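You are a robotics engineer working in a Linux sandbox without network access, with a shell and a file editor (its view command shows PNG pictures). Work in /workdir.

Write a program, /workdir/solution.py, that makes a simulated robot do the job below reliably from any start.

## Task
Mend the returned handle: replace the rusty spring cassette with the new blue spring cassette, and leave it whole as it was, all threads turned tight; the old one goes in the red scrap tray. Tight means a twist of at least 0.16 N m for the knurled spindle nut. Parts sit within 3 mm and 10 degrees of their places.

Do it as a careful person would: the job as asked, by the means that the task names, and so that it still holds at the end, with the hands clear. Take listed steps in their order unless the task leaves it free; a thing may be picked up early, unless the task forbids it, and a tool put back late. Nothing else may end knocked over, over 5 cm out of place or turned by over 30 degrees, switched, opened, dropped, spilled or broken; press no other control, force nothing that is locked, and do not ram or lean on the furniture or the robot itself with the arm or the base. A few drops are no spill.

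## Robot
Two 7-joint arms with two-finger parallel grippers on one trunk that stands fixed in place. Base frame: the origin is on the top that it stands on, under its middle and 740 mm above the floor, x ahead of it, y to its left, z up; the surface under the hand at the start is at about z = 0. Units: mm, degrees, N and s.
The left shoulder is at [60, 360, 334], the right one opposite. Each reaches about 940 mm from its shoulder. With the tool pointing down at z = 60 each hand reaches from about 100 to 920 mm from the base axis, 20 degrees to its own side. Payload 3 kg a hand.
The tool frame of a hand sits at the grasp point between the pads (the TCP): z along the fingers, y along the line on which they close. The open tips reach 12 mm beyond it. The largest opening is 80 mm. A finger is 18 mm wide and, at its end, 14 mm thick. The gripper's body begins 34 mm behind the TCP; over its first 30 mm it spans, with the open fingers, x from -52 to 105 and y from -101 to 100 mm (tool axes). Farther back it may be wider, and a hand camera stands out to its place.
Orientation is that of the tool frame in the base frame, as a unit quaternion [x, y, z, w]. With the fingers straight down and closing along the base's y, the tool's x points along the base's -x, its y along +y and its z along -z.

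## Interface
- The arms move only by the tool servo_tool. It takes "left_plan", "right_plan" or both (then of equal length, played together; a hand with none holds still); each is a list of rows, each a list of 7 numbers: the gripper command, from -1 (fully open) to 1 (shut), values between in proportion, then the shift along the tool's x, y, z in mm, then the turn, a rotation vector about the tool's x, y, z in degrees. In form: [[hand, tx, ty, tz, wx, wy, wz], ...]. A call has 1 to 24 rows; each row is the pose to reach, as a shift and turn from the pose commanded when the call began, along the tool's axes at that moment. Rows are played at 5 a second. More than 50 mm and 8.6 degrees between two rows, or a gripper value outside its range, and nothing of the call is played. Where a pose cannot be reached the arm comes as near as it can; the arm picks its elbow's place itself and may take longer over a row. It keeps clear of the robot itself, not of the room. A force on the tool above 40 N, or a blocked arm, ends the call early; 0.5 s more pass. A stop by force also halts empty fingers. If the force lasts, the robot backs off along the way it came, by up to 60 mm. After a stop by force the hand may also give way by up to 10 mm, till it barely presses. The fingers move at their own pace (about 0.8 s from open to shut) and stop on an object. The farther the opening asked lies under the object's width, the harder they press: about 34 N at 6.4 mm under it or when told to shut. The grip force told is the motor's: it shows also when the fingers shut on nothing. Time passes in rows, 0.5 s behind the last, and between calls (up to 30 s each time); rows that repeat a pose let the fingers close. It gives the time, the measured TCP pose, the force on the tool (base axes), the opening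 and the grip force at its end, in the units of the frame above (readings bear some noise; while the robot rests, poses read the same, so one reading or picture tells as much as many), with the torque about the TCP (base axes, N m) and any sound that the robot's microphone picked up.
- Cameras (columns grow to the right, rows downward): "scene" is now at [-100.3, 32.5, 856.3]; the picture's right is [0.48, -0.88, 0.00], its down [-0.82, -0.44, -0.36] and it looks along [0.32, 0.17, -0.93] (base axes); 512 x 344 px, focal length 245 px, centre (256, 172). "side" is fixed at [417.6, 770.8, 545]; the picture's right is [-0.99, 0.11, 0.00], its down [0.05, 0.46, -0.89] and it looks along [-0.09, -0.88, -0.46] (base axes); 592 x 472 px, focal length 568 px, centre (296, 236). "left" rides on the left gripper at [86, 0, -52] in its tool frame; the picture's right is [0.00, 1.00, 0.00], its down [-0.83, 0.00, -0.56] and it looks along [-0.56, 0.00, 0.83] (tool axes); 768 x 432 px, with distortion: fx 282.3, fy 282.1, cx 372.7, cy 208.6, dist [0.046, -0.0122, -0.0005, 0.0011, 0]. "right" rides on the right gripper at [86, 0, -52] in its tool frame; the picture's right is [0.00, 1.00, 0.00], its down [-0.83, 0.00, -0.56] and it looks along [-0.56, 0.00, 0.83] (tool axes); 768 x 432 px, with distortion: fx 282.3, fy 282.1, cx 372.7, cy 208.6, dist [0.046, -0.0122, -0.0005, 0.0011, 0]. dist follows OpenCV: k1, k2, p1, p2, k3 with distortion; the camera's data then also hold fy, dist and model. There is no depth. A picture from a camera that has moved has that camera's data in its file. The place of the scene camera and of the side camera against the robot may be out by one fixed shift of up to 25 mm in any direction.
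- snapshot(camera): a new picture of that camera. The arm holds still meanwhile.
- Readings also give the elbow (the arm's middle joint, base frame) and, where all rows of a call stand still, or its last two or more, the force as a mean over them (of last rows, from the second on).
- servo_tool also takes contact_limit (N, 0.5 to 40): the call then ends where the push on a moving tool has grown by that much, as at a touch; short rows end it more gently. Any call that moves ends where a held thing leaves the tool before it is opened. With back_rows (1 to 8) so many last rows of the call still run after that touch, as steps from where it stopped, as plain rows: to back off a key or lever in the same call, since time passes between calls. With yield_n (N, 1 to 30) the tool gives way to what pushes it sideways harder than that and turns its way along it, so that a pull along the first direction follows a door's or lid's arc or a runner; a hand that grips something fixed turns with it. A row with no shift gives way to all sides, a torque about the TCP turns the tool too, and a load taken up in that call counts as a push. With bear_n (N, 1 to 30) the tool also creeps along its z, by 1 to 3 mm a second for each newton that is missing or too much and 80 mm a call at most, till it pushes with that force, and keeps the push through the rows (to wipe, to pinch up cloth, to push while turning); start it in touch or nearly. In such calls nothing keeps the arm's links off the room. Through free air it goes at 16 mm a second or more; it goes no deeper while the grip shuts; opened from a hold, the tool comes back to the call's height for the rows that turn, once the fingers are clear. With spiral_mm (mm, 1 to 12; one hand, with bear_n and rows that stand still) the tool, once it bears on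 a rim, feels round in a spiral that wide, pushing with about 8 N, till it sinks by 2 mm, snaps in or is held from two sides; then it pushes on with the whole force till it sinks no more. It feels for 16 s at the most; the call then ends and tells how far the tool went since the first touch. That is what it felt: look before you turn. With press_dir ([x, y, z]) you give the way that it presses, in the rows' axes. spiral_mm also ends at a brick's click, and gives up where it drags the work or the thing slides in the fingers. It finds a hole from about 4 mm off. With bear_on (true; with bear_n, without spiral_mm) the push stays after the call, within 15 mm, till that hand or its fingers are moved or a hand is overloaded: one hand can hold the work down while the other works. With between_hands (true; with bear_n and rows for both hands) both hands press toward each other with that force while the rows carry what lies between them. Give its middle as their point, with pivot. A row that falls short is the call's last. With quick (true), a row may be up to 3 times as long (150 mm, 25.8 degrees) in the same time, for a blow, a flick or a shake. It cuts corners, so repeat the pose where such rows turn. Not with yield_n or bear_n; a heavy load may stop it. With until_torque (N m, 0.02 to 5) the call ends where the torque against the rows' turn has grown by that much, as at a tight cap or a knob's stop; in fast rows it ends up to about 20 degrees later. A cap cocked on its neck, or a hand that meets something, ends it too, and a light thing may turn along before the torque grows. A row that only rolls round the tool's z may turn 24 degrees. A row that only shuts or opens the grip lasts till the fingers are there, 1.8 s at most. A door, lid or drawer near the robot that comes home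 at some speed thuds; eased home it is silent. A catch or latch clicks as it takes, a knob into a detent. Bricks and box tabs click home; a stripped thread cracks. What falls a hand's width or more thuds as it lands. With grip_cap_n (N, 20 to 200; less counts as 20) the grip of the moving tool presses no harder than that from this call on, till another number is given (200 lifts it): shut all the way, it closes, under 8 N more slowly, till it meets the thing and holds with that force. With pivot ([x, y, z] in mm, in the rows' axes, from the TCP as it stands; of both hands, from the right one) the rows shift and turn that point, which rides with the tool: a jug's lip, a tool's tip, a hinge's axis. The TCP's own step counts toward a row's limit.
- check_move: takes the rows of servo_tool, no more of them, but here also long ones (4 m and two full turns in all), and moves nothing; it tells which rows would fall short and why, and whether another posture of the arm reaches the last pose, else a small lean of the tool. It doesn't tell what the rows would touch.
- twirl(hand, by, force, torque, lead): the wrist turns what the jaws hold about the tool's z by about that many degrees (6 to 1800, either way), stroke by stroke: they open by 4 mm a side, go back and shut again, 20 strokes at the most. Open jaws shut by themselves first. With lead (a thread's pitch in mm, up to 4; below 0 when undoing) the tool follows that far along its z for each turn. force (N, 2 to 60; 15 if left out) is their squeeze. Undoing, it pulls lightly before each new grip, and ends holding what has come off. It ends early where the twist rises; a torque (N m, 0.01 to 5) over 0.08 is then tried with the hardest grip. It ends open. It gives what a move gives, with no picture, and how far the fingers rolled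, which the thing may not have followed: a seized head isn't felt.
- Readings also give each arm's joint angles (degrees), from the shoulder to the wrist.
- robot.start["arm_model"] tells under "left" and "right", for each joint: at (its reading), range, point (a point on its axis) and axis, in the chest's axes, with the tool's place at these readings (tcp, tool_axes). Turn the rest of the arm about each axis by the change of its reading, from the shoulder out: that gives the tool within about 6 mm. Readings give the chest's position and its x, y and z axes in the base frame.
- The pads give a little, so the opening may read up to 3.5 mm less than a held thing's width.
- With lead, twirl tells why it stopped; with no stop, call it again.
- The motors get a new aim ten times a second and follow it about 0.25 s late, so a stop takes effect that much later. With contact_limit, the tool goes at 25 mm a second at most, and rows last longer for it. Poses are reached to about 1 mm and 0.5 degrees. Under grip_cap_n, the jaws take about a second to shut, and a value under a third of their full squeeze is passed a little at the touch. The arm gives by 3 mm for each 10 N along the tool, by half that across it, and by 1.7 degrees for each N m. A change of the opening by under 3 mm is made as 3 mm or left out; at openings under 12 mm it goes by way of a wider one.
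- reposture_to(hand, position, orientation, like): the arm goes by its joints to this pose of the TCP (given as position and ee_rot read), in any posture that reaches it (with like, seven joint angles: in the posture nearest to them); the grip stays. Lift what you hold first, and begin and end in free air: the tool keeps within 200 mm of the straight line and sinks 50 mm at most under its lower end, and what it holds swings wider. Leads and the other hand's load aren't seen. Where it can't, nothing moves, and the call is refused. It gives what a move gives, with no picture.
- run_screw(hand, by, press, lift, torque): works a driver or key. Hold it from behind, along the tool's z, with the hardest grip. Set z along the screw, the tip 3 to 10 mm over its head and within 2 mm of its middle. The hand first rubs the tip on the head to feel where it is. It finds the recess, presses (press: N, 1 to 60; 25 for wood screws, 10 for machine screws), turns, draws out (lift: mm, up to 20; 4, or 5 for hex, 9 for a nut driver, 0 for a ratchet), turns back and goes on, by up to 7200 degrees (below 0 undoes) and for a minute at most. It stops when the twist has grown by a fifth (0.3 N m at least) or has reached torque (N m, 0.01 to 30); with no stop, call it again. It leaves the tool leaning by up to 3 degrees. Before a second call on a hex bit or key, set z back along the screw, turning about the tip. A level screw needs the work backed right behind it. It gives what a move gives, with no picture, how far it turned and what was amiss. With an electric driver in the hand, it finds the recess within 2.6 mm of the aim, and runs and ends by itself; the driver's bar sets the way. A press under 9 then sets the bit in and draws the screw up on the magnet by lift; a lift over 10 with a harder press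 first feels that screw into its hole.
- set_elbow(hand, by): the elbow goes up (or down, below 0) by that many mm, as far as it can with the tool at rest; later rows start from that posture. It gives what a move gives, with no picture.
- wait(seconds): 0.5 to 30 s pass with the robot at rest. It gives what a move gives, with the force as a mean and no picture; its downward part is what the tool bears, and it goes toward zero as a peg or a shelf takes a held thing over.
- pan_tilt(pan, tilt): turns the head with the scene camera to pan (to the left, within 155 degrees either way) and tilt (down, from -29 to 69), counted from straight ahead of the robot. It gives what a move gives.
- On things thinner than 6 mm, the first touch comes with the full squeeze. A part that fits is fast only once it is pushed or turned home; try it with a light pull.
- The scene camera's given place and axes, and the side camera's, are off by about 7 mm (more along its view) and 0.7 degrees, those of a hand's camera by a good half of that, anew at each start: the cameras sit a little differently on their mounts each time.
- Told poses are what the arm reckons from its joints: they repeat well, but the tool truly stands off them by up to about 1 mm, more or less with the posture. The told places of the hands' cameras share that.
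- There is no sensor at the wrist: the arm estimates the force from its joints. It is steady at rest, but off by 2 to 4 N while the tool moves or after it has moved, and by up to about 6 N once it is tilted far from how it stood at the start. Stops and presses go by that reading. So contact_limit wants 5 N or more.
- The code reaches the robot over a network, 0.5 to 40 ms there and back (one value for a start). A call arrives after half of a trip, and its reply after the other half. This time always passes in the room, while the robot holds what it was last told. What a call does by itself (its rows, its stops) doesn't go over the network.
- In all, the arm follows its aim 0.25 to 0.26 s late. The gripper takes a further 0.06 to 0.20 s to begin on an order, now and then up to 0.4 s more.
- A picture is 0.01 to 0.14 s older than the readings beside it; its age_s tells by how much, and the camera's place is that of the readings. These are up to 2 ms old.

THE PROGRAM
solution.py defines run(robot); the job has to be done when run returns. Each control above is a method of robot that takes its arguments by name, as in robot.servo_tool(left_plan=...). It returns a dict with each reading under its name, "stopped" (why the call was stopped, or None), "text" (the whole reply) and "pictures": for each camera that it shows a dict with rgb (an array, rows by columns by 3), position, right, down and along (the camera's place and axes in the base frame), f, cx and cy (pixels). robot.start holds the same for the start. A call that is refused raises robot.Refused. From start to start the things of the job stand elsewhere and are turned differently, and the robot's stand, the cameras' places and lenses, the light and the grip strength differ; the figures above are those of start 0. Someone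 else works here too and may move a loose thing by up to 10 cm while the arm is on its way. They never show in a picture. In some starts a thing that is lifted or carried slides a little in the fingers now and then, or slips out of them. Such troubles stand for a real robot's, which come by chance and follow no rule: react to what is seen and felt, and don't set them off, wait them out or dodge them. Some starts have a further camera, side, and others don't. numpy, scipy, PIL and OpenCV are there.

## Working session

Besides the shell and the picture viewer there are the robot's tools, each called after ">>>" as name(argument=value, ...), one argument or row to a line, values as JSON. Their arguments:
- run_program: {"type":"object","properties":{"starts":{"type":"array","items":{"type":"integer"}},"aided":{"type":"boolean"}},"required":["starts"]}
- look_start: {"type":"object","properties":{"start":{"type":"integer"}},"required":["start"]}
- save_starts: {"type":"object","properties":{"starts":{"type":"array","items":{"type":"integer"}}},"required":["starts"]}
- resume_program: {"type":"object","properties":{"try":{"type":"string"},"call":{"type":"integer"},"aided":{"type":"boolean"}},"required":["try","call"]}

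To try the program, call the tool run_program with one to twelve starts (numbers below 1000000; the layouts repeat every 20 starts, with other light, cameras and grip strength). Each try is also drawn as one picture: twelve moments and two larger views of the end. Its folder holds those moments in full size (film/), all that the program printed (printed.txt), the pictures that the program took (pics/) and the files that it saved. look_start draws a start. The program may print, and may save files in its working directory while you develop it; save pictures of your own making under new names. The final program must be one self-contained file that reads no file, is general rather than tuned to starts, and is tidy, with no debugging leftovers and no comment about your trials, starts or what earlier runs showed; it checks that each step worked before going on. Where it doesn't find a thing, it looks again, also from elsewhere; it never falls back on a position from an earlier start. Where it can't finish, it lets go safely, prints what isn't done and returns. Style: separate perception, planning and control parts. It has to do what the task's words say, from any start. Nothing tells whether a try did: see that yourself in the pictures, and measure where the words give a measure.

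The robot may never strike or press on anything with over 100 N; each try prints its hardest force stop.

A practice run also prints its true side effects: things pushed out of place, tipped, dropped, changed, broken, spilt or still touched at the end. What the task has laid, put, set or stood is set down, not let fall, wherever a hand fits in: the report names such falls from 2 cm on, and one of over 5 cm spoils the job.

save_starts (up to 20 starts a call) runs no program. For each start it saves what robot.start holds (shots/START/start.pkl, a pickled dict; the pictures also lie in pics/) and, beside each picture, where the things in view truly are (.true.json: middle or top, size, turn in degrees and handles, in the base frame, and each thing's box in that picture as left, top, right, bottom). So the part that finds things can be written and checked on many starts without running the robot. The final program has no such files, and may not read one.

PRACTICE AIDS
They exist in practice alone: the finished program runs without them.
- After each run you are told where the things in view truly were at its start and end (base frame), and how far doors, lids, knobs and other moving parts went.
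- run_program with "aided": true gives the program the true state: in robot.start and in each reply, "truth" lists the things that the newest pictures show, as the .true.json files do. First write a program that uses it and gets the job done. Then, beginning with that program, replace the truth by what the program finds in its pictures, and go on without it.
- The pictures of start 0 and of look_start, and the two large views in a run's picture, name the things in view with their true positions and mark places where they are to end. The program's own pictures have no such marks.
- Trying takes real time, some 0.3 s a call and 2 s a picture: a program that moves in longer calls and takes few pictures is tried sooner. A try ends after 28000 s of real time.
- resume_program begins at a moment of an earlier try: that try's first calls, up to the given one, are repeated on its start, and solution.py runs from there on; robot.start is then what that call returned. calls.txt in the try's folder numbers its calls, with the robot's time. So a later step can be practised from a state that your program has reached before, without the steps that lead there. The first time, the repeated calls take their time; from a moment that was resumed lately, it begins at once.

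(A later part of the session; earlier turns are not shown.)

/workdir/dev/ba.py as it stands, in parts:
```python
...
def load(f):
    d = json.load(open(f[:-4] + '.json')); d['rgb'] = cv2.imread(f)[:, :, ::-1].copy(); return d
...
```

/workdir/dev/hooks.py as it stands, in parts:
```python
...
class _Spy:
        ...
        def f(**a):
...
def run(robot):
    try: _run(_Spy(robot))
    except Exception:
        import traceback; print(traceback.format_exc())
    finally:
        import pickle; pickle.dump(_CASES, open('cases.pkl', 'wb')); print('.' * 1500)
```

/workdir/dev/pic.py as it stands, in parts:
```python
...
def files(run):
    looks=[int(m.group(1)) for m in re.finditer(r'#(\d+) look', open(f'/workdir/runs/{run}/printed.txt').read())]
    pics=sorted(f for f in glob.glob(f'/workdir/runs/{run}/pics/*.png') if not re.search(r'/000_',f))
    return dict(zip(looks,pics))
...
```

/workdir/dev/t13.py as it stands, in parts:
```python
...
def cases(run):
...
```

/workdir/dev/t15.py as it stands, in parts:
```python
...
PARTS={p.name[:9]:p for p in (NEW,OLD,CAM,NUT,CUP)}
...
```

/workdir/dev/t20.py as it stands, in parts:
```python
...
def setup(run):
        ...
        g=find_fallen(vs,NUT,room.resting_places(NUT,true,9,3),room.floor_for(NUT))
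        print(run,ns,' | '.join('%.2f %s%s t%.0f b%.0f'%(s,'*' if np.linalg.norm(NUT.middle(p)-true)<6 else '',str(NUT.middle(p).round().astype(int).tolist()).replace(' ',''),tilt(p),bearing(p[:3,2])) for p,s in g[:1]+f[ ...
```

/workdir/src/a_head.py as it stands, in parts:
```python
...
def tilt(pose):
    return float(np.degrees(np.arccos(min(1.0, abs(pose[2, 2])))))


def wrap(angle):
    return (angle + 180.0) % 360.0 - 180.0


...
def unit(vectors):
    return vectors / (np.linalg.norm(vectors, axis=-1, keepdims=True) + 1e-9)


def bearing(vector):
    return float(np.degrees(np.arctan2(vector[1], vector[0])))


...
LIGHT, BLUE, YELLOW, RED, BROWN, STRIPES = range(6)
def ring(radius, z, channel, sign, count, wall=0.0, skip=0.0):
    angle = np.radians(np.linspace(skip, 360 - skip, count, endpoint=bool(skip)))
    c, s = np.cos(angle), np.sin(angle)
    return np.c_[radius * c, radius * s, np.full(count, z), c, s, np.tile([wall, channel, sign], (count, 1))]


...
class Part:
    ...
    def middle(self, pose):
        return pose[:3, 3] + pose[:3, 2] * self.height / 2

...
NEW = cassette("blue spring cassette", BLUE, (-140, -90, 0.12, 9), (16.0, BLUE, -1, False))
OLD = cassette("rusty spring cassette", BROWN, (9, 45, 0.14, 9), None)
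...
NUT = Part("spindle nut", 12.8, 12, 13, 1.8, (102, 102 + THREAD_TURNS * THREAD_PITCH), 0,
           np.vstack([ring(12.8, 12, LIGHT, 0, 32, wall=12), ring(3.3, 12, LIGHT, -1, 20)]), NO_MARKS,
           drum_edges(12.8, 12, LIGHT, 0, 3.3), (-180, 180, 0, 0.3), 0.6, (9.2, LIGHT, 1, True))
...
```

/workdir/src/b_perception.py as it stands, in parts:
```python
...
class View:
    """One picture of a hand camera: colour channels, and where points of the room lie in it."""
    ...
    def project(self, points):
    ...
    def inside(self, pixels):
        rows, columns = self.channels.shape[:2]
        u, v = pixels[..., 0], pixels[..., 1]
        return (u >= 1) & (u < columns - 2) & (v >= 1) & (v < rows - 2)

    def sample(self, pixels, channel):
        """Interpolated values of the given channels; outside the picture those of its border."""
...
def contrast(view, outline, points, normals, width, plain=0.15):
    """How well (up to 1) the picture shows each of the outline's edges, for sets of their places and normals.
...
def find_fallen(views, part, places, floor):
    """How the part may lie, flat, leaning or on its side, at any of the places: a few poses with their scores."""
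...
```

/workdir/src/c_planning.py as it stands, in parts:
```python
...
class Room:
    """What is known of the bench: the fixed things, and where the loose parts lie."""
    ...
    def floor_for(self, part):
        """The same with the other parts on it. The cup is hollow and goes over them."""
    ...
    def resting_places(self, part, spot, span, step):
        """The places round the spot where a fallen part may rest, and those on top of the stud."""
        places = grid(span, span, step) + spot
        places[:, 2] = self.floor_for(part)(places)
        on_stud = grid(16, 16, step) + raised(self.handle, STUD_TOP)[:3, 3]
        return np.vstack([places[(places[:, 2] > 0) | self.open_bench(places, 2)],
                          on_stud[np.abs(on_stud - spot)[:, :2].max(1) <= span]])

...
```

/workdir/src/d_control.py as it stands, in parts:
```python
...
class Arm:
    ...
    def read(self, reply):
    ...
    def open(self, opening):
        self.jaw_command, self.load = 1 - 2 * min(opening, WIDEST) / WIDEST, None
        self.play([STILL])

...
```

>>> run_program(
  starts=[1,2,4,6,8,9,10,13,14,16],
  aided=true,
)

```text
start 1: the program ran to its end; ended at 415 s after 135 calls; force stops 0; side effects: none; picture: runs/031_start1/film.png
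truly, at the start (base frame, mm): blue spring cassette middle [358.0, -275.0, 7.0], turned -49.0 degrees; dust cup middle [300.0, -20.0, 100.0], turned -90.0 degrees; red scrap tray top [290.0, 260.0, 4.0], turned -90.0 degrees; returns carton middle [620.0, 410.0, 65.0], turned -88.0 degrees; handle leaflet middle [539.0, 37.0, 133.0], turned -80.0 degrees; foam block middle [870.0, 340.0, 130.0]; test bin middle [620.0, -500.0, 38.0], turned -93.0 degrees; red scrap tray middle [290.0, 260.0, 13.0], turned -90.0 degrees
truly, at the end (base frame, mm): blue spring cassette middle [358.0, -275.0, 7.0], turned -49.0 degrees; knurled spindle nut middle [186.0, -258.0, 13.0], turned 90.0 degrees; dust cup middle [141.0, -80.0, 20.0], turned -90.0 degrees; red scrap tray top [290.0, 260.0, 4.0], turned -90.0 degrees; handle leaflet middle [539.0, 37.0, 133.0], turned -80.0 degrees
,12] f[1,0,0] op46.0/0  dq 2
   #126 403s l repos  (186.8 -8.9 387.8 y-36.1 t0.3) q[71,-30,0,140,0,70,35] f[0,0,-1] op46.0/0  dq 0
   #127 405s l repos  (219.8 -183.4 318.7 y-33.3 t16.1) q[69,12,2,103,8,79,35] f[0,0,1] op46.0/0  dq 1
   #128 407s l repos  (230.5 -286.6 121.9 y-30.0 t34.2) q[64,54,7,66,15,87,36] f[1,1,2] op46.0/0  dq 2
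   #129 look left {'knur': ([186.0, -258.0, 13.0], 90.0, 90)}
   #130 408s l repos  (231.0 -286.3 150.2 y-29.8 t34.0) q[64,52,8,66,15,89,36] f[1,0,1] op46.0/0  dq 0
   #131 410s l repos  (288.2 -251.0 149.5 y-105.2 t5.0) q[70,32,0,100,-3,52,-33] f[0,0,1] op46.0/0  dq 2
   #132 412s l repos  (199.2 -250.3 128.7 y-105.1 t4.9) q[78,30,0,106,-3,48,-26] f[2,0,1] op46.0/0  dq 0
   #133 look left {'knur': ([186.0, -258.0, 13.0], 90.0, 90)}
   #134 415s l repos  (210.2 -265.4 128.5 y-179.9 t5.0) q[76,31,1,107,-8,42,-96] f[1,1,0] op46.0/0  dq 3
   #135 look left {'knur': ([186.0, -258.0, 13.0], 90.0, 90)}
CASE TRUE [186.0, -258.0, 13.0] y90.0 t90
Stopped no grip
............................................................................................................................................................................................................................................................................................................................................................................................................................................................................................................................................................................................................................................................................................................................................................................................................................................................................................................................................................................................................................................................................................................................................................................................................................................................................................................................................................................................................................................................................................................................................................

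start 2: the program ran to its end; ended at 328 s after 90 calls; force stops 0; side effects: spindle nut is still touched; picture: runs/031_start2/film.png
truly, at the start (base frame, mm): blue spring cassette middle [184.0, -262.0, 7.0], turned -34.0 degrees; dust cup middle [250.0, -20.0, 100.0], turned -90.0 degrees; red scrap tray top [240.0, 260.0, 4.0], turned -90.0 degrees; returns carton middle [570.0, 410.0, 65.0], turned -88.0 degrees; foam block middle [820.0, 340.0, 130.0]; handle leaflet middle [440.0, -103.0, 133.0], turned -100.0 degrees; test bin middle [570.0, -500.0, 38.0], turned -93.0 degrees; red scrap tray middle [240.0, 260.0, 13.0], turned -90.0 degrees
truly, at the end (base frame, mm): blue spring cassette middle [184.0, -262.0, 7.0], turned -34.0 degrees; stop cam middle [250.0, -16.0, 98.0], turned -90.0 degrees; knurled spindle nut middle [244.0, 21.0, 131.0], turned 15.0 degrees; dust cup middle [141.0, -79.0, 20.0], turned -90.0 degrees; rusty spring cassette middle [250.0, -23.0, 87.0], turned -90.0 degrees; red scrap tray top [240.0, 260.0, 4.0], turned -90.0 degrees; handle leaflet middle [440.0, -103.0, 133.0], turned -100.0 degrees; red scrap tray middle [240.0, 260.0, 13.0], turned -90.0 degrees
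29.0 100.2 275.9 y-89.9 t9.8) q[59,-34,0,159,-5,64,-28] f[0,-1,1] op45.6/0  dq 1
   #78 look left 
   #79 313s l repos  (212.6 -9.0 194.6 y-135.4 t34.2) q[80,-1,-1,142,-31,64,-36] f[2,0,1] op45.6/0  dq 5
   #80 look left 
   #81 314s l repos  (242.9 36.9 201.7 y-89.8 t4.7) q[61,-16,0,157,-3,43,-26] f[1,0,0] op45.6/0  dq 1
   #82 look left 
   #83 317s l repos  (227.3 17.3 201.6 y15.3 t4.9) q[59,-16,4,157,9,40,71] f[1,1,0] op45.6/0  dq 3
   #84 look left 
CASE TRUE [244.0, 21.0, 86.0] y15.0 t0
   #85 320s l repos  (243.8 20.5 167.5 y-75.0 t0.2) q[62,-10,0,158,0,31,-14] f[1,0,1] op45.6/0  dq 0
   #86 321s l servo1  (244.0 20.6 167.5 y-75.0 t0.2) f[1,1,1] op45.6/0  
   #87 322s l servo2  (244.4 20.9 132.8 y-75.0 t0.2) f[1,-1,2] op45.6/0  
   #88 324s l servo9 contac=10 (243.8 20.9 93.0 y-75.0 t0.0) f[0,0,3] op45.6/0  
   #89 326s l servo3 grip_c=40 (243.8 20.9 92.9 y-75.0 t0.0) f[0,0,3] op25.1/31  
   #90 328s l servo8  (243.7 21.3 138.2 y-75.0 t0.0) f[2,0,0] op25.1/31  
Stopped no spot
.........................................................................................................................................................................................................................................................................................................................................................................................................................................................................................................................................................................................................................................................................................................................................................................................................................................................................................................................................................................................................................................................................................................................................................................................................................................................................................................................................................................................................................................................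...................................................................................................

start 4: the program ran to its end; ended at 373 s after 125 calls; force stops 1, the hardest at 40 N; side effects: spindle nut is still touched; picture: runs/031_start4/film.png
truly, at the start (base frame, mm): blue spring cassette middle [351.0, -225.0, 7.0], turned 161.0 degrees; dust cup middle [300.0, -20.0, 100.0], turned -90.0 degrees; red scrap tray top [290.0, 260.0, 4.0], turned -90.0 degrees; foam block middle [870.0, 340.0, 130.0]; returns carton middle [620.0, 410.0, 65.0], turned -88.0 degrees; test bin middle [620.0, -500.0, 38.0], turned -93.0 degrees; handle leaflet middle [537.0, -37.0, 133.0], turned -91.0 degrees; foam block middle [970.0, 340.0, 130.0]
truly, at the end (base frame, mm): blue spring cassette middle [351.0, -225.0, 7.0], turned 161.0 degrees; stop cam middle [300.0, -16.0, 98.0], turned -90.0 degrees; knurled spindle nut middle [96.0, 339.0, 1233.0], turned -112.0 degrees; dust cup middle [140.0, -80.0, 20.0], turned -90.0 degrees; rusty spring cassette middle [300.0, -22.0, 87.0], turned -90.0 degrees; red scrap tray top [290.0, 260.0, 4.0], turned -90.0 degrees
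proached as far as the arm can: row 1 (row 1: joint 6 at its end (1 is at the shoulder); short by 20.0 mm and 2.0 degrees) | stops so far: 1, the hardest at 40 N 
   #122 372s l servo24  (95.9 340.5 1222.9 y174.4 t5.0) f[7,-5,0] op24.4/42 left hand out of reach, approached as far as the arm can: row 1 (row 1: joint 6 at its end (1 is at the shoulder); short by 24.0 mm and 3.0 degrees) | stops so far: 1, the hardest at 40 N 
   #123 372s l servo24  (96.1 339.5 1222.7 y174.4 t4.9) f[7,-6,1] op24.4/42 left hand out of reach, approached as far as the arm can: row 1 (row 1: joint 6 at its end (1 is at the shoulder); short by 24.0 mm and 3.0 degrees) | stops so far: 1, the hardest at 40 N 
   #124 373s l servo24  (94.9 339.5 1222.7 y174.4 t5.0) f[8,-4,1] op24.4/42 left hand out of reach, approached as far as the arm can: row 1 (row 1: joint 6 at its end (1 is at the shoulder); short by 23.0 mm and 3.0 degrees) | stops so far: 1, the hardest at 40 N 
Stopped the hand fell short of its place
.........................................................................................................................................................................................................................................................................................................................................................................................................................................................................................................................................................................................................................................................................................................................................................................................................................................................................................................................................................................................................................................................................................................................................................................................................................................................................................................................................................................................................................................................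...................................................................................................

start 6: the program ran to its end; ended at 546 s after 242 calls; force stops 1, the hardest at 40 N; side effects: spindle nut is still touched; picture: runs/031_start6/film.png
truly, at the start (base frame, mm): blue spring cassette middle [212.0, 18.0, 7.0], turned -126.0 degrees; dust cup middle [300.0, -20.0, 100.0], turned -90.0 degrees; red scrap tray top [290.0, 260.0, 4.0], turned -90.0 degrees; handle leaflet middle [503.0, 8.0, 133.0], turned -81.0 degrees; returns carton middle [620.0, 410.0, 65.0], turned -88.0 degrees; red scrap tray middle [290.0, 260.0, 13.0], turned -90.0 degrees; open lock box middle [1000.0, 20.0, 155.0], turned 90.0 degrees
truly, at the end (base frame, mm): blue spring cassette middle [212.0, 18.0, 7.0], turned -126.0 degrees; stop cam middle [300.0, -16.0, 98.0], turned -90.0 degrees; knurled spindle nut middle [295.0, 23.0, 139.0], turned 29.0 degrees; dust cup middle [99.0, -159.0, 20.0], turned -150.0 degrees; rusty spring cassette middle [300.0, -23.0, 87.0], turned -90.0 degrees; red scrap tray top [290.0, 260.0, 4.0], turned -90.0 degrees; handle leaflet middle [503.0, 8.0, 133.0], turned -81.0 degrees; red scrap tray middle [290.0, 260.0, 13.0], turned -90.0 degrees
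56,-12,-2,152,-6,44,-47] f[-2,-1,0] op45.4/0  dq 0
   #234 look left {'knur': ([298.0, 24.0, 93.0], 29.0, 90)}
CASE TRUE [298.0, 24.0, 93.0] y29.0 t90
   #235 538s l repos  (297.9 24.2 168.2 y118.9 t0.3) q[58,-6,-3,154,-1,32,-185] f[-2,0,1] op45.4/0  dq 3
   #236 538s l servo1  (297.9 24.2 168.2 y119.0 t0.3) f[-2,0,2] op45.4/0  
   #237 539s l servo2  (297.7 24.3 132.7 y119.0 t0.5) f[-1,1,1] op45.4/0  
   #238 542s l servo9 contac=10 (298.3 24.1 95.1 y119.0 t0.1) f[-3,3,6] op45.2/0  
   #239 542s l servo1 contac=10 (298.1 24.0 95.0 y119.0 t0.2) f[0,6,11] op45.1/0  
   #240 543s l servo1 contac=10 (298.3 24.1 94.9 y118.8 t0.5) f[-3,7,17] op45.2/0  
   #241 544s l servo3 grip_c=40 (295.3 21.7 95.5 y118.6 t0.2) f[-1,0,0] op24.8/10 stops so far: 1, the hardest at 40 N | row1 the force on the tool passed its limit at 40 N (the readings are from after the stop) 
   #242 546s l servo8  (294.9 22.0 141.6 y118.6 t0.2) f[-1,-1,-1] op24.5/36 stops so far: 1, the hardest at 40 N 
Stopped no spot
.........................................................................................................................................................................................................................................................................................................................................................................................................................................................................................................................................................................................................................................................................................................................................................................................................................................................................................................................................................................................................................................................................................................................................................................................................................................................................................................................................................................................................................................................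...................................................................................................

start 8: the program ran to its end; ended at 386 s after 131 calls; force stops 0; side effects: none; picture: runs/031_start8/film.png
truly, at the start (base frame, mm): blue spring cassette middle [362.0, -179.0, 7.0], turned 12.0 degrees; dust cup middle [250.0, -70.0, 100.0], turned -90.0 degrees; red scrap tray top [240.0, 210.0, 4.0], turned -90.0 degrees; foam block middle [820.0, 290.0, 130.0]; test bin middle [570.0, -550.0, 38.0], turned -93.0 degrees; handle leaflet middle [561.0, -152.0, 133.0], turned -89.0 degrees; returns carton middle [570.0, 360.0, 65.0], turned -88.0 degrees; foam block middle [920.0, 290.0, 130.0]; open lock box middle [950.0, -30.0, 155.0], turned 90.0 degrees
truly, at the end (base frame, mm): blue spring cassette middle [362.0, -179.0, 7.0], turned 12.0 degrees; knurled spindle nut middle [408.0, 129.0, 6.0], turned 101.0 degrees; dust cup middle [100.0, -160.0, 20.0], turned -120.0 degrees; red scrap tray top [240.0, 210.0, 4.0], turned -90.0 degrees; red scrap tray middle [240.0, 210.0, 13.0], turned -90.0 degrees; returns carton middle [570.0, 360.0, 65.0], turned -88.0 degrees; handle leaflet middle [561.0, -152.0, 133.0], turned -89.0 degrees
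0.3) q[56,-14,1,159,0,34,-108] f[-3,1,1] op79.9/0  dq 1
   #122 look right 
   #123 371s r repos  (254.2 -23.2 181.2 y-105.2 t0.2) q[62,-12,-2,157,-1,34,-194] f[0,0,0] op79.9/0  dq 2
   #124 look right 
  calibrate 5 [ 0.77 -4.4   1.59 -0.26  0.26 -0.61] (249.3 -70.0 0.0 y-0.1 t0.0) -> (251.1 -70.5 0.0 y0.9 t0.0) share 0.85
   #125 375s r repos  (288.8 63.2 137.6 y117.6 t4.5) q[91,11,-28,139,4,35,-57] f[0,0,0] op79.9/0  dq 2
   #126 379s r repos  (327.3 169.7 150.0 y-14.8 t19.8) q[116,33,-50,120,9,36,79] f[-2,2,0] op79.9/0  dq 2
   #127 380s r repos  (328.0 169.7 87.6 y-14.9 t20.2) q[111,40,-44,119,12,30,78] f[-1,0,0] op79.9/0  dq 1
   #128 381s r servo1  (328.0 169.6 87.5 y-14.9 t20.2) f[-1,1,0] op45.9/0  
   #129 382s r servo2  (339.1 166.3 53.5 y-14.9 t20.2) f[0,3,1] op45.9/0  
   #130 384s r servo9 contac=10 (352.0 162.9 16.5 y-14.9 t20.1) f[-1,3,1] op45.9/0  
   #131 386s r servo3 grip_c=40 (352.1 163.0 16.2 y-14.9 t20.1) f[-1,3,1] op0.0/33  
Stopped the jaws did not close on it
.........................................................................................................................................................................................................................................................................................................................................................................................................................................................................................................................................................................................................................................................................................................................................................................................................................................................................................................................................................................................................................................................................................................................................................................................................................................................................................................................................................................................................................................................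...................................................................................................

start 9: the program ran to its end; ended at 389 s after 120 calls; force stops 0; side effects: spindle nut is still touched; picture: runs/031_start9/film.png
truly, at the start (base frame, mm): blue spring cassette middle [162.0, -210.0, 7.0], turned 79.0 degrees; dust cup middle [300.0, -20.0, 100.0], turned -90.0 degrees; red scrap tray top [290.0, 260.0, 4.0], turned -90.0 degrees; handle leaflet middle [568.0, -97.0, 133.0], turned -101.0 degrees; test bin middle [620.0, -500.0, 38.0], turned -93.0 degrees; returns carton middle [620.0, 410.0, 65.0], turned -88.0 degrees
truly, at the end (base frame, mm): blue spring cassette middle [162.0, -210.0, 7.0], turned 79.0 degrees; stop cam middle [300.0, -16.0, 97.0], turned -90.0 degrees; knurled spindle nut middle [72.0, 348.0, 1235.0], turned -99.0 degrees; dust cup middle [300.0, -320.0, 20.0], turned -60.0 degrees; red scrap tray top [290.0, 260.0, 4.0], turned -90.0 degrees
(72.9 348.6 1227.8 y171.0 t3.9) f[6,3,-3] op24.8/40  
   #116 386s l servo24  (74.3 348.8 1224.7 y171.0 t3.3) f[5,3,-3] op24.8/40 left hand out of reach, approached as far as the arm can: row 1 (row 1: joint 6 at its end (1 is at the shoulder); short by 21.0 mm and 2.0 degrees) 
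   #117 387s l servo23  (72.0 348.5 1224.4 y171.0 t3.3) f[5,2,-4] op24.8/40 left hand out of reach, approached as far as the arm can: row 1 (row 1: joint 6 at its end (1 is at the shoulder); short by 24.0 mm and 3.0 degrees) 
   #118 388s l servo24  (72.1 347.5 1224.5 y171.0 t3.3) f[4,3,-4] op24.8/41 left hand out of reach, approached as far as the arm can: row 1 (row 1: joint 6 at its end (1 is at the shoulder); short by 25.0 mm and 3.0 degrees) 
   #119 389s l servo23  (70.8 347.7 1224.5 y171.0 t3.0) f[4,2,-4] op24.8/40 left hand out of reach, approached as far as the arm can: row 1 (row 1: joint 6 at its end (1 is at the shoulder); short by 24.0 mm and 3.0 degrees) 
Stopped the hand fell short of its place
............................................................................................................................................................................................................................................................................................................................................................................................................................................................................................................................................................................................................................................................................................................................................................................................................................................................................................................................................................................................................................................................................................................................................................................................................................................................................................................................................................................................................................................................................................................................................................

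start 10: the program ran to its end; ended at 420 s after 131 calls; force stops 0; side effects: spindle nut is still touched; picture: runs/031_start10/film.png
truly, at the start (base frame, mm): blue spring cassette middle [334.0, -247.0, 7.0], turned 85.0 degrees; dust cup middle [200.0, -20.0, 100.0], turned -90.0 degrees; red scrap tray top [190.0, 260.0, 4.0], turned -90.0 degrees; foam block middle [770.0, 340.0, 130.0]; returns carton middle [520.0, 410.0, 65.0], turned -88.0 degrees; handle leaflet middle [511.0, -78.0, 133.0], turned -90.0 degrees; foam block middle [870.0, 340.0, 130.0]; test bin middle [520.0, -500.0, 38.0], turned -93.0 degrees; open lock box middle [900.0, 20.0, 155.0], turned 90.0 degrees
truly, at the end (base frame, mm): blue spring cassette middle [334.0, -247.0, 7.0], turned 85.0 degrees; stop cam middle [200.0, -16.0, 98.0], turned -90.0 degrees; knurled spindle nut middle [20.0, 336.0, 1216.0], turned 170.0 degrees; dust cup middle [340.0, 81.0, 20.0], turned -119.0 degrees; rusty spring cassette middle [200.0, -23.0, 87.0], turned -90.0 degrees; red scrap tray top [190.0, 260.0, 4.0], turned -90.0 degrees
.9 1220.2 y-174.2 t3.1) f[-3,-2,2] op24.5/42  
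   #127 417s l servo24  (29.0 342.1 1216.1 y-174.2 t2.5) f[-3,-2,2] op24.5/41 left hand out of reach, approached as far as the arm can: row 1 (row 1: joint 6 at its end (1 is at the shoulder); short by 21.0 mm and 2.0 degrees) 
   #128 418s l servo23  (26.3 342.1 1215.7 y-174.2 t2.5) f[-3,-2,1] op24.5/40 left hand out of reach, approached as far as the arm can: row 1 (row 1: joint 6 at its end (1 is at the shoulder); short by 22.0 mm and 2.0 degrees) 
   #129 419s l servo24  (26.1 342.1 1215.7 y-174.2 t2.5) f[-3,-2,1] op24.5/41 left hand out of reach, approached as far as the arm can: row 1 (row 1: joint 6 at its end (1 is at the shoulder); short by 24.0 mm and 3.0 degrees) 
   #130 420s l servo23  (16.2 336.0 1208.4 y-174.2 t3.4) f[-3,0,1] op24.5/41 left hand out of reach, approached as far as the arm can: row 1 (row 1: joint 6 at its end (1 is at the shoulder); short by 13.0 mm and 4.0 degrees) 
Stopped the hand fell short of its place
........................................................................................................................................................................................................................................................................................................................................................................................................................................................................................................................................................................................................................................................................................................................................................................................................................................................................................................................................................................................................................................................................................................................................................................................................................................................................................................................................................................................................................................................................................................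....................................................

start 13: the program ran to its end; ended at 414 s after 144 calls; force stops 0; side effects: none; picture: runs/031_start13/film.png
truly, at the start (base frame, mm): blue spring cassette middle [133.0, -135.0, 7.0], turned -4.0 degrees; dust cup middle [300.0, -120.0, 100.0], turned -90.0 degrees; red scrap tray top [290.0, 160.0, 4.0], turned -90.0 degrees; handle leaflet middle [582.0, -152.0, 133.0], turned -96.0 degrees; foam block middle [870.0, 240.0, 130.0]; returns carton middle [620.0, 310.0, 65.0], turned -88.0 degrees
truly, at the end (base frame, mm): blue spring cassette middle [133.0, -135.0, 7.0], turned -4.0 degrees; stop cam middle [300.0, -116.0, 98.0], turned -90.0 degrees; knurled spindle nut middle [126.0, 66.0, 13.0], turned -60.0 degrees; dust cup middle [339.0, -360.0, 20.0], turned -120.0 degrees; rusty spring cassette middle [300.0, -122.0, 87.0], turned -90.0 degrees; red scrap tray top [290.0, 160.0, 4.0], turned -90.0 degrees; red scrap tray middle [290.0, 160.0, 13.0], turned -90.0 degrees; test bin middle [620.0, -600.0, 38.0], turned -93.0 degrees
(133.1 69.8 32.6 y30.1 t60.1) f[0,0,4] op45.5/0  
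   #134 405s l servo4  (189.8 102.5 70.6 y30.2 t60.0) f[-1,-1,2] op45.5/0  
   #135 407s l repos  (187.9 43.4 202.5 y-0.0 t33.8) q[49,-12,6,152,32,64,35] f[1,0,1] op45.5/0  dq 1
   #136 look left {'knur': ([126.0, 66.0, 13.0], -60.0, 90)}
   #137 409s l repos  (109.3 34.4 203.2 y15.2 t10.1) q[38,-35,45,164,45,51,60] f[1,1,2] op45.5/0  dq 0
   #138 look left {'knur': ([126.0, 66.0, 13.0], -60.0, 90)}
   #139 411s l repos  (178.1 56.5 121.7 y-15.2 t34.1) q[48,2,10,152,28,55,22] f[-1,0,4] op45.5/0  dq 4
   #140 look left {'knur': ([126.0, 66.0, 13.0], -60.0, 90)}
   #141 412s l repos  (139.2 58.9 129.5 y-75.5 t17.0) q[73,-8,3,161,0,44,-1] f[1,2,1] op45.5/0  dq 3
   #142 look left {'knur': ([126.0, 66.0, 13.0], -60.0, 90)}
   #143 414s l repos  (136.5 58.5 129.3 y-90.2 t17.1) q[73,-8,4,161,-4,44,-9] f[2,3,1] op45.5/0  dq 5
   #144 look left {'knur': ([126.0, 66.0, 13.0], -60.0, 90)}
CASE TRUE [126.0, 66.0, 13.0] y-60.0 t90
Stopped no grip
...........................................................................................................................................................................................................................................................................................................................................................................................................................................................................................................................................................................................................................................................................................................................................................................................................................................................................................................................................................................................................................................................................................................................................................................................................................................................................................................................................................................................................................................................................................................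.................................................

start 14: the program ran to its end; ended at 350 s after 118 calls; force stops 0; side effects: spindle nut is still touched; picture: runs/031_start14/film.png
truly, at the start (base frame, mm): blue spring cassette middle [250.0, -181.0, 7.0], turned -146.0 degrees; dust cup middle [250.0, 30.0, 100.0], turned -90.0 degrees; red scrap tray top [240.0, 310.0, 4.0], turned -90.0 degrees; returns carton middle [570.0, 460.0, 65.0], turned -88.0 degrees; handle leaflet middle [553.0, -47.0, 133.0], turned -93.0 degrees; foam block middle [820.0, 390.0, 130.0]; red scrap tray middle [240.0, 310.0, 13.0], turned -90.0 degrees; foam block middle [920.0, 390.0, 130.0]
truly, at the end (base frame, mm): blue spring cassette middle [250.0, -181.0, 7.0], turned -146.0 degrees; stop cam middle [250.0, 34.0, 98.0], turned -90.0 degrees; knurled spindle nut middle [-1.0, -319.0, 1244.0], turned -38.0 degrees; dust cup middle [100.0, 160.0, 20.0], turned -30.0 degrees; rusty spring cassette middle [250.0, 27.0, 87.0], turned -90.0 degrees; red scrap tray top [240.0, 310.0, 4.0], turned -90.0 degrees
as the arm can: row 1 (row 1: joint 6 at its end (1 is at the shoulder); short by 17.0 mm and 2.0 degrees) 
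   #113 347s r servo24  (45.2 -330.6 1224.2 y-176.2 t1.3) f[-2,2,-3] op24.6/39 right hand out of reach, approached as far as the arm can: row 1 (row 1: joint 6 at its end (1 is at the shoulder); short by 23.0 mm and 2.0 degrees) 
   #114 348s r servo1  (22.8 -325.5 1232.5 y-176.2 t1.4) f[-4,3,-3] op24.6/41  
   #115 348s r servo24  (23.7 -324.1 1227.6 y-176.2 t1.9) f[-3,2,-2] op24.6/40 right hand out of reach, approached as far as the arm can: row 1 (row 1: joint 6 at its end (1 is at the shoulder); short by 19.0 mm and 2.0 degrees) 
   #116 349s r servo24  (22.8 -324.2 1227.1 y-176.2 t1.9) f[-3,2,-3] op24.6/40 right hand out of reach, approached as far as the arm can: row 1 (row 1: joint 6 at its end (1 is at the shoulder); short by 23.0 mm and 2.0 degrees) 
   #117 350s r servo1  (-0.7 -319.4 1234.5 y-176.2 t4.6) f[-1,2,-2] op24.6/40  
Stopped the hand fell short of its place
............................................................................................................................................................................................................................................................................................................................................................................................................................................................................................................................................................................................................................................................................................................................................................................................................................................................................................................................................................................................................................................................................................................................................................................................................................................................................................................................................................................................................................................................................................................................................................

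start 16: the program ran to its end; ended at 294 s after 80 calls; force stops 0; side effects: spindle nut is still touched; picture: runs/031_start16/film.png
truly, at the start (base frame, mm): blue spring cassette middle [348.0, -197.0, 7.0], turned 110.0 degrees; dust cup middle [300.0, 80.0, 100.0], turned -90.0 degrees; red scrap tray top [290.0, 360.0, 4.0], turned -90.0 degrees; handle leaflet middle [494.0, 98.0, 133.0], turned -82.0 degrees; returns carton middle [620.0, 510.0, 65.0], turned -88.0 degrees; red scrap tray middle [290.0, 360.0, 13.0], turned -90.0 degrees; test bin middle [620.0, -400.0, 38.0], turned -93.0 degrees
truly, at the end (base frame, mm): blue spring cassette middle [348.0, -197.0, 7.0], turned 110.0 degrees; stop cam middle [300.0, 84.0, 97.0], turned -90.0 degrees; knurled spindle nut middle [291.0, 129.0, 131.0], turned -152.0 degrees; dust cup middle [140.0, 160.0, 20.0], turned -89.0 degrees; rusty spring cassette middle [300.0, 77.0, 87.0], turned -90.0 degrees; red scrap tray top [290.0, 360.0, 4.0], turned -90.0 degrees; handle leaflet middle [494.0, 98.0, 133.0], turned -82.0 degrees; red scrap tray middle [290.0, 360.0, 13.0], turned -90.0 degrees
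y135.2 t9.9) q[72,-6,-6,134,-12,56,-62] f[1,0,-2] op45.8/0  dq 3
   #68 look right 
   #69 276s r repos  (253.0 153.4 195.3 y149.9 t34.1) q[83,17,-5,118,-36,62,-50] f[3,0,0] op45.8/0  dq 3
   #70 look right 
   #71 278s r repos  (303.1 124.1 202.4 y150.0 t4.9) q[67,9,-3,128,-6,44,-81] f[-1,0,-2] op45.8/0  dq 1
   #72 look right 
   #73 281s r repos  (293.7 148.1 201.7 y-104.9 t5.0) q[59,10,6,128,0,37,-190] f[2,0,-1] op45.8/0  dq 6
   #74 look right 
CASE TRUE [291.0, 129.0, 86.0] y-152.0 t0
   #75 286s r repos  (291.3 129.0 168.2 y90.0 t0.1) q[67,13,-3,129,1,38,-26] f[2,0,1] op45.8/0  dq 3
   #76 287s r servo1  (291.3 129.1 168.2 y90.0 t0.1) f[2,0,1] op43.0/0  
   #77 288s r servo2  (291.2 128.7 132.7 y90.1 t0.1) f[2,0,1] op43.0/0  
   #78 290s r servo8 contac=10 (290.9 128.5 93.3 y90.0 t0.1) f[2,-1,0] op43.0/0  
   #79 292s r servo3 grip_c=40 (290.8 128.5 93.3 y90.0 t0.1) f[2,-1,0] op25.2/32  
   #80 294s r servo8  (291.2 128.2 138.0 y90.0 t0.1) f[0,0,-2] op25.2/32  
Stopped no spot
.........................................................................................................................................................................................................................................................................................................................................................................................................................................................................................................................................................................................................................................................................................................................................................................................................................................................................................................................................................................................................................................................................................................................................................................................................................................................................................................................................................................................................................................................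...................................................................................................
```

```bash
cd /workdir; sed -i "s/print('.' \* 1500)/print('.' * 2600)/" dev/hooks.py; grep -h "^CASE" runs/03[01]_*/printed.txt | awk '{print $NF}' | sort | uniq -c; grep -c "^CASE.*t90" runs/031_*/printed.txt | tr '\n' ' '; ls runs/031_start6
```

```text
     19 t0
      8 t90
runs/031_start1/printed.txt:1 runs/031_start10/printed.txt:0 runs/031_start13/printed.txt:1 runs/031_start14/printed.txt:0 runs/031_start16/printed.txt:0 runs/031_start2/printed.txt:0 runs/031_start4/printed.txt:0 runs/031_start6/printed.txt:6 runs/031_start8/printed.txt:0 runs/031_start9/printed.txt:0 calls.txt
cases.pkl
film
film.png
pics
printed.txt
solution.py
```

```bash
cd /workdir; cat > dev/t22.py <<'E'
# benchmark of the fallen finder on saved cases: t22.py variantfile runs...
exec(open('/workdir/dev/t20.py').read().split("for run,true,sets")[0])
from multiprocessing import Pool
NAMES={p.name:p for p in PARTS.values()}
def load_cases(pats, part=None):
    out=[]
    for run in sorted(r.split('/')[-1] for a in pats for r in glob.glob('/workdir/runs/'+a)):
        try: cs=pickle.load(open(f'/workdir/runs/{run}/cases.pkl','rb'))
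        except OSError: continue
        out+=[dict(c,run=run) for c in cs if c['true'] and c['views'] and (part is None or c['part']==part)]
    return out
def old_cases():
    out=[]
    for run,true,yaw,sets in (('029_start12',(305,20,93),164,[(160,162),(185,187,189)]),('028_start8',(350,191,13),0,[(157,159),(241,243)]),('028_start1',(160,272,13),-166,[(350,352)])):
        room,view=setup(run)
        for ns in sets: out.append(dict(run=run,part=NUT.name,close=len(ns)>2,views=[(n,None) for n in ns],true=dict(centre=true,yaw=yaw,tilt=90),handle=room.handle,tray=room.tray,leaflet=room.leaflet,parts={p.name:q for p,q in room.parts.items()}))
    return out
def open_case(c):
    room=Room(chains); room.handle,room.tray,room.leaflet=c['handle'],c['tray'],c['leaflet']; room.parts={NAMES[n]:q for n,q in c['parts'].items()}
    F=files(c['run']); return room,[setup(c['run'])[1](n) if me is None else View(load(F[n]),me) for n,me in c['views']],NAMES[c['part']],np.array(c['true']['centre'],float)
def one(c):
    room,vs,part,true=open_case(c); t=c['true']; fl=room.floor_for(part)
    pl=room.resting_places(part,true,18,3); g=find_fallen(vs,part,np.vstack([pl,pl+[0,0,8]]),fl)
    pl=room.resting_places(part,vs[0].aim,250,5); f=find_fallen(vs,part,pl,fl) if not c['close'] else find_fallen(vs,part,pl[np.linalg.norm(pl-true,axis=1)>30],fl)
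    def d(p,s):
        e=np.linalg.norm(part.middle(p)-true); rim=45<t['tilt']<135
        ok=e<5 and (tilt(p)>75 and abs(wrap(2*(bearing(p[:3,2])-t['yaw']-90*(part not in (OLD,NEW)))))<30 if rim else tilt(p)<15)
        return ok,e,s,'%.2f%s'%(s,'*' if ok else '~t%.0f'%tilt(p) if e<14 else '')
    g=[d(*x) for x in g]; f=[d(*x) for x in f]
    return c,g,f
if __name__=='__main__':
    exec(open(sys.argv[1]).read())
    cs=load_cases(['030_*','031_*'],NUT.name)+old_cases()
    R=Pool(2).map(one,cs)
    for close in (False,True):
        for rim in (False,True):
            S=[(c,g,f) for c,g,f in R if c['close']==close and (45<c['true']['tilt']<135)==rim]
            if close: print('close',('flat','rim')[rim],' '.join((g[0][3] if g else '-')+'/'+(f[0][3] if f else '-') for c,g,f in S))
            else: print('far  ',('flat','rim')[rim],' '.join(next(('%s#%d'%(x[3],i) for i,x in enumerate(f) if x[1]<14),'MISS') for c,g,f in S))
E
cat > /tmp/va.py <<'E'
WC,WB,WK,KB,KK=1.5,1.0,1.5,0.15,0.04
_ls=lie_scores
def nut_cues(view, part, lies, width):
    edges = part.body[0]
    middles, axes = lies[:, None, :3], lies[:, None, 3:]
    rays = unit(view.place - middles)
    squareness = (rays * axes).sum(-1, keepdims=True)
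    z = np.where(squareness < 0, -axes, axes)
    y = unit(np.cross(z, rays))
    turned = np.concatenate([np.cross(y, z), y, z], axis=1)
    points, normals = middles + (edges[:, :3] - [0, 0, part.height / 2]) @ turned, edges[:, 3:5] @ turned[:, :2]
    points -= ((((view.place - points) * normals).sum(-1) > 0) * edges[:, 5])[..., None] * z
    outward = unit((np.abs(squareness) + 0.05) * normals - (normals * rays).sum(-1, keepdims=True) * z)
    contour = contrast(view, edges, points, outward, width, plain=0.05).mean(1)
    def light(spots): 
        px=view.project(middles + spots @ turned); return view.sample(px, LIGHT), view.inside(px).all(1)
    face,ins = light(np.vstack([[0,0,5.5], ring(6.3, 6, 0,0,8)[:, :3]]))
    darker = np.tanh((face[:, 1:] - face[:, :1]) / KB)
    bore = (darker.mean(1) + darker.min(1)) / 2*ins
    ang=np.radians(np.linspace(-60,60,17)); ribs,ins = light(np.array([(12.8*np.cos(a),12.8*np.sin(a),h) for h in (-1.5,1.5) for a in ang]))
    a,b=ribs[:,:17],ribs[:,17:]
    knurl=np.tanh((np.abs(np.diff(a+b))-np.abs(a-b)[:,1:]-np.abs(a-b)[:,:-1])/2/KK).mean(1)*ins
    return contour,bore,knurl,np.abs(squareness[:,0,0])
def lie_scores(view, part, lies, width):
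    contour,bore,knurl,sq=nut_cues(view,part,lies,width)
    face,flank=WB*np.minimum(1,2*sq),WK*(1-sq**2)
    return (WC*contour+face*bore+flank*knurl)/(WC+face+flank)
E
time python dev/t22.py /tmp/va.py
```

```text
far   flat 0.60*#0 0.73*#0 0.81*#0 0.70*#0 0.79*#0 0.65*#0 0.88*#0 0.65*#0 0.79*#0 0.76*#0 0.80*#0 0.68*#0 0.87*#0 0.54*#1 0.80*#0 0.75*#0 0.71*#0 0.76*#0 0.87*#0
far   rim 0.65~t86#0 0.64*#0 0.58*#0 MISS MISS MISS MISS MISS MISS 0.66*#0 0.56~t12#0 0.73~t51#0
close flat 0.58*/0.40 0.70*/0.43 0.73*/0.31 0.67*/0.34 0.81*/0.30 0.61*/0.35 0.82*/0.35 0.57*/0.37 0.82*/0.27 0.64*/0.47 0.71*/0.45 0.62*/0.40 0.73*/0.31 0.53*/0.40 0.74*/0.20 0.71*/0.46 0.71*/0.31 0.73*/0.46 0.79*/0.33
close rim 0.50*/0.21 0.45*/0.52 0.51*/0.27 0.52*/0.49 0.55*/0.49 0.51*/0.37 0.46*/0.36 0.46*/0.42 0.54*/0.47
real	4m28.081s
user	8m3.510s
sys	0m1.592s
```

```bash
cd /workdir; cat > dev/t23.py <<'E'
exec(open('/workdir/dev/t22.py').read().split("if __name__")[0]); exec(open(sys.argv[1]).read())
def cues(vs,p):
    lie=np.r_[NUT.middle(p),p[:3,2]][None]
    return '%s t%.0f '%(str(NUT.middle(p).round().astype(int).tolist()).replace(' ',''),tilt(p))+' '.join('%.0f/%.0f/%.0f/%.0f'%tuple(100*x[0] for x in nut_cues(v,NUT,lie,0.8)) for v in vs)
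def two(c):
    room,vs,part,true=open_case(c); fl=room.floor_for(part)
    pl=room.resting_places(part,true,9,3); g=find_fallen(vs,part,pl,fl)
    pl=room.resting_places(part,vs[0].aim,250,5); f=find_fallen(vs,part,pl[np.linalg.norm(pl-true,axis=1)>30],fl)
    return '%s T %.2f %s || F %.2f %s'%(c['run'][4:],g[0][1],cues(vs,g[0][0]),f[0][1],cues(vs,f[0][0])) if g else 'no tint'
cs=[c for c in load_cases(['030_*','031_*'],NUT.name)+old_cases() if 45<c['true']['tilt']<135]
for l in Pool(2).map(two,sorted(cs,key=lambda c:c['close'])): print(l)
E
python dev/t23.py /tmp/va.py
```

```text
start1 T 0.53 [185,-260,13] t86 43/-23/59/0 44/-93/66/1 || F 0.48 [349,-265,27] t35 32/14/-7/93 57/98/62/100
start13 T 0.64 [126,66,13] t90 70/-76/77/1 33/86/61/38 || F 0.45 [275,-105,93] t90 45/30/42/18 43/26/57/10
start6 T 0.58 [210,-267,13] t90 48/30/72/8 57/-13/71/12 || F 0.35 [338,-124,21] t90 65/6/40/29 33/2/32/53
start6 T 0.55 [293,-76,94] t81 59/-47/61/5 48/79/40/41 || F 0.65 [293,-8,102] t8 43/99/64/98 51/95/24/94
start6 T 0.45 [147,-1,6] t0 37/52/66/99 38/65/31/88 || F 0.52 [346,-28,20] t31 55/78/9/95 24/74/34/99
start6 T 0.49 [301,25,93] t90 54/-20/37/2 58/-45/59/9 || F 0.52 [250,-5,24] t46 32/69/33/86 56/67/34/97
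start6 T 0.43 [299,24,93] t90 52/-48/45/3 44/5/48/26 || F 0.63 [300,-16,112] t20 75/59/12/97 61/59/28/96
start6 T 0.47 [299,24,93] t90 56/-86/50/4 21/78/52/38 || F 0.53 [254,49,21] t90 43/-46/76/8 38/-64/75/7
start12 T 0.53 [304,27,91] t11 54/80/61/99 28/78/-24/90 || F 0.46 [255,-13,21] t90 65/15/49/15 40/-72/38/1
start8 T 0.66 [351,190,13] t90 85/-77/48/1 53/91/67/40 || F 0.31 [278,70,21] t90 38/-38/38/21 32/-28/49/16
start8 T 0.51 [343,182,9] t16 28/87/19/99 29/87/31/97 || F 0.52 [337,255,8] t7 51/65/27/99 32/71/56/99
start1 T 0.73 [159,268,14] t52 46/99/19/95 72/99/18/98 || F 0.48 [-63,9,11] t26 44/48/63/99 56/47/32/96
start1 T 0.50 [188,-257,14] t86 41/-83/92/3 5/18/39/12 40/86/85/43 || F 0.21 [248,-116,21] t90 18/52/40/63 0/-0/0/36 15/68/6/64
start13 T 0.45 [126,68,13] t90 49/-4/71/3 48/10/36/12 38/13/44/19 || F 0.52 [150,-125,15] t58 31/94/27/96 33/92/0/98 18/84/0/99
start6 T 0.51 [212,-270,13] t90 28/-93/68/5 25/22/69/6 40/90/74/51 || F 0.27 [134,-163,14] t39 17/37/22/98 13/63/39/94 42/-5/8/97
start6 T 0.52 [292,-77,93] t90 70/-71/40/3 5/78/52/50 65/-68/63/2 || F 0.49 [260,-152,19] t23 51/97/28/99 25/87/8/97 28/35/-7/91
start6 T 0.55 [155,-3,13] t90 67/-86/64/0 51/20/54/18 19/98/55/49 || F 0.49 [236,21,16] t86 40/-62/69/6 42/36/53/31 41/7/68/5
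start6 T 0.50 [299,24,93] t90 57/-71/53/0 50/98/41/43 44/-81/48/10 || F 0.37 [245,24,21] t90 44/21/49/1 45/-26/30/37 38/31/46/10
start6 T 0.46 [299,24,93] t90 57/-81/52/0 45/79/40/23 20/81/28/36 || F 0.36 [247,-17,21] t90 61/-47/57/14 46/-48/51/17 19/18/24/45
start6 T 0.46 [299,24,93] t90 65/-64/52/0 34/14/45/23 46/76/23/35 || F 0.42 [221,30,30] t25 41/33/44/99 21/29/37/87 48/99/-41/94
start12 T 0.53 [306,21,93] t90 61/-96/60/3 34/-52/56/11 27/98/85/49 || F 0.47 [380,32,10] t15 25/74/67/100 18/97/22/95 27/80/59/96
```

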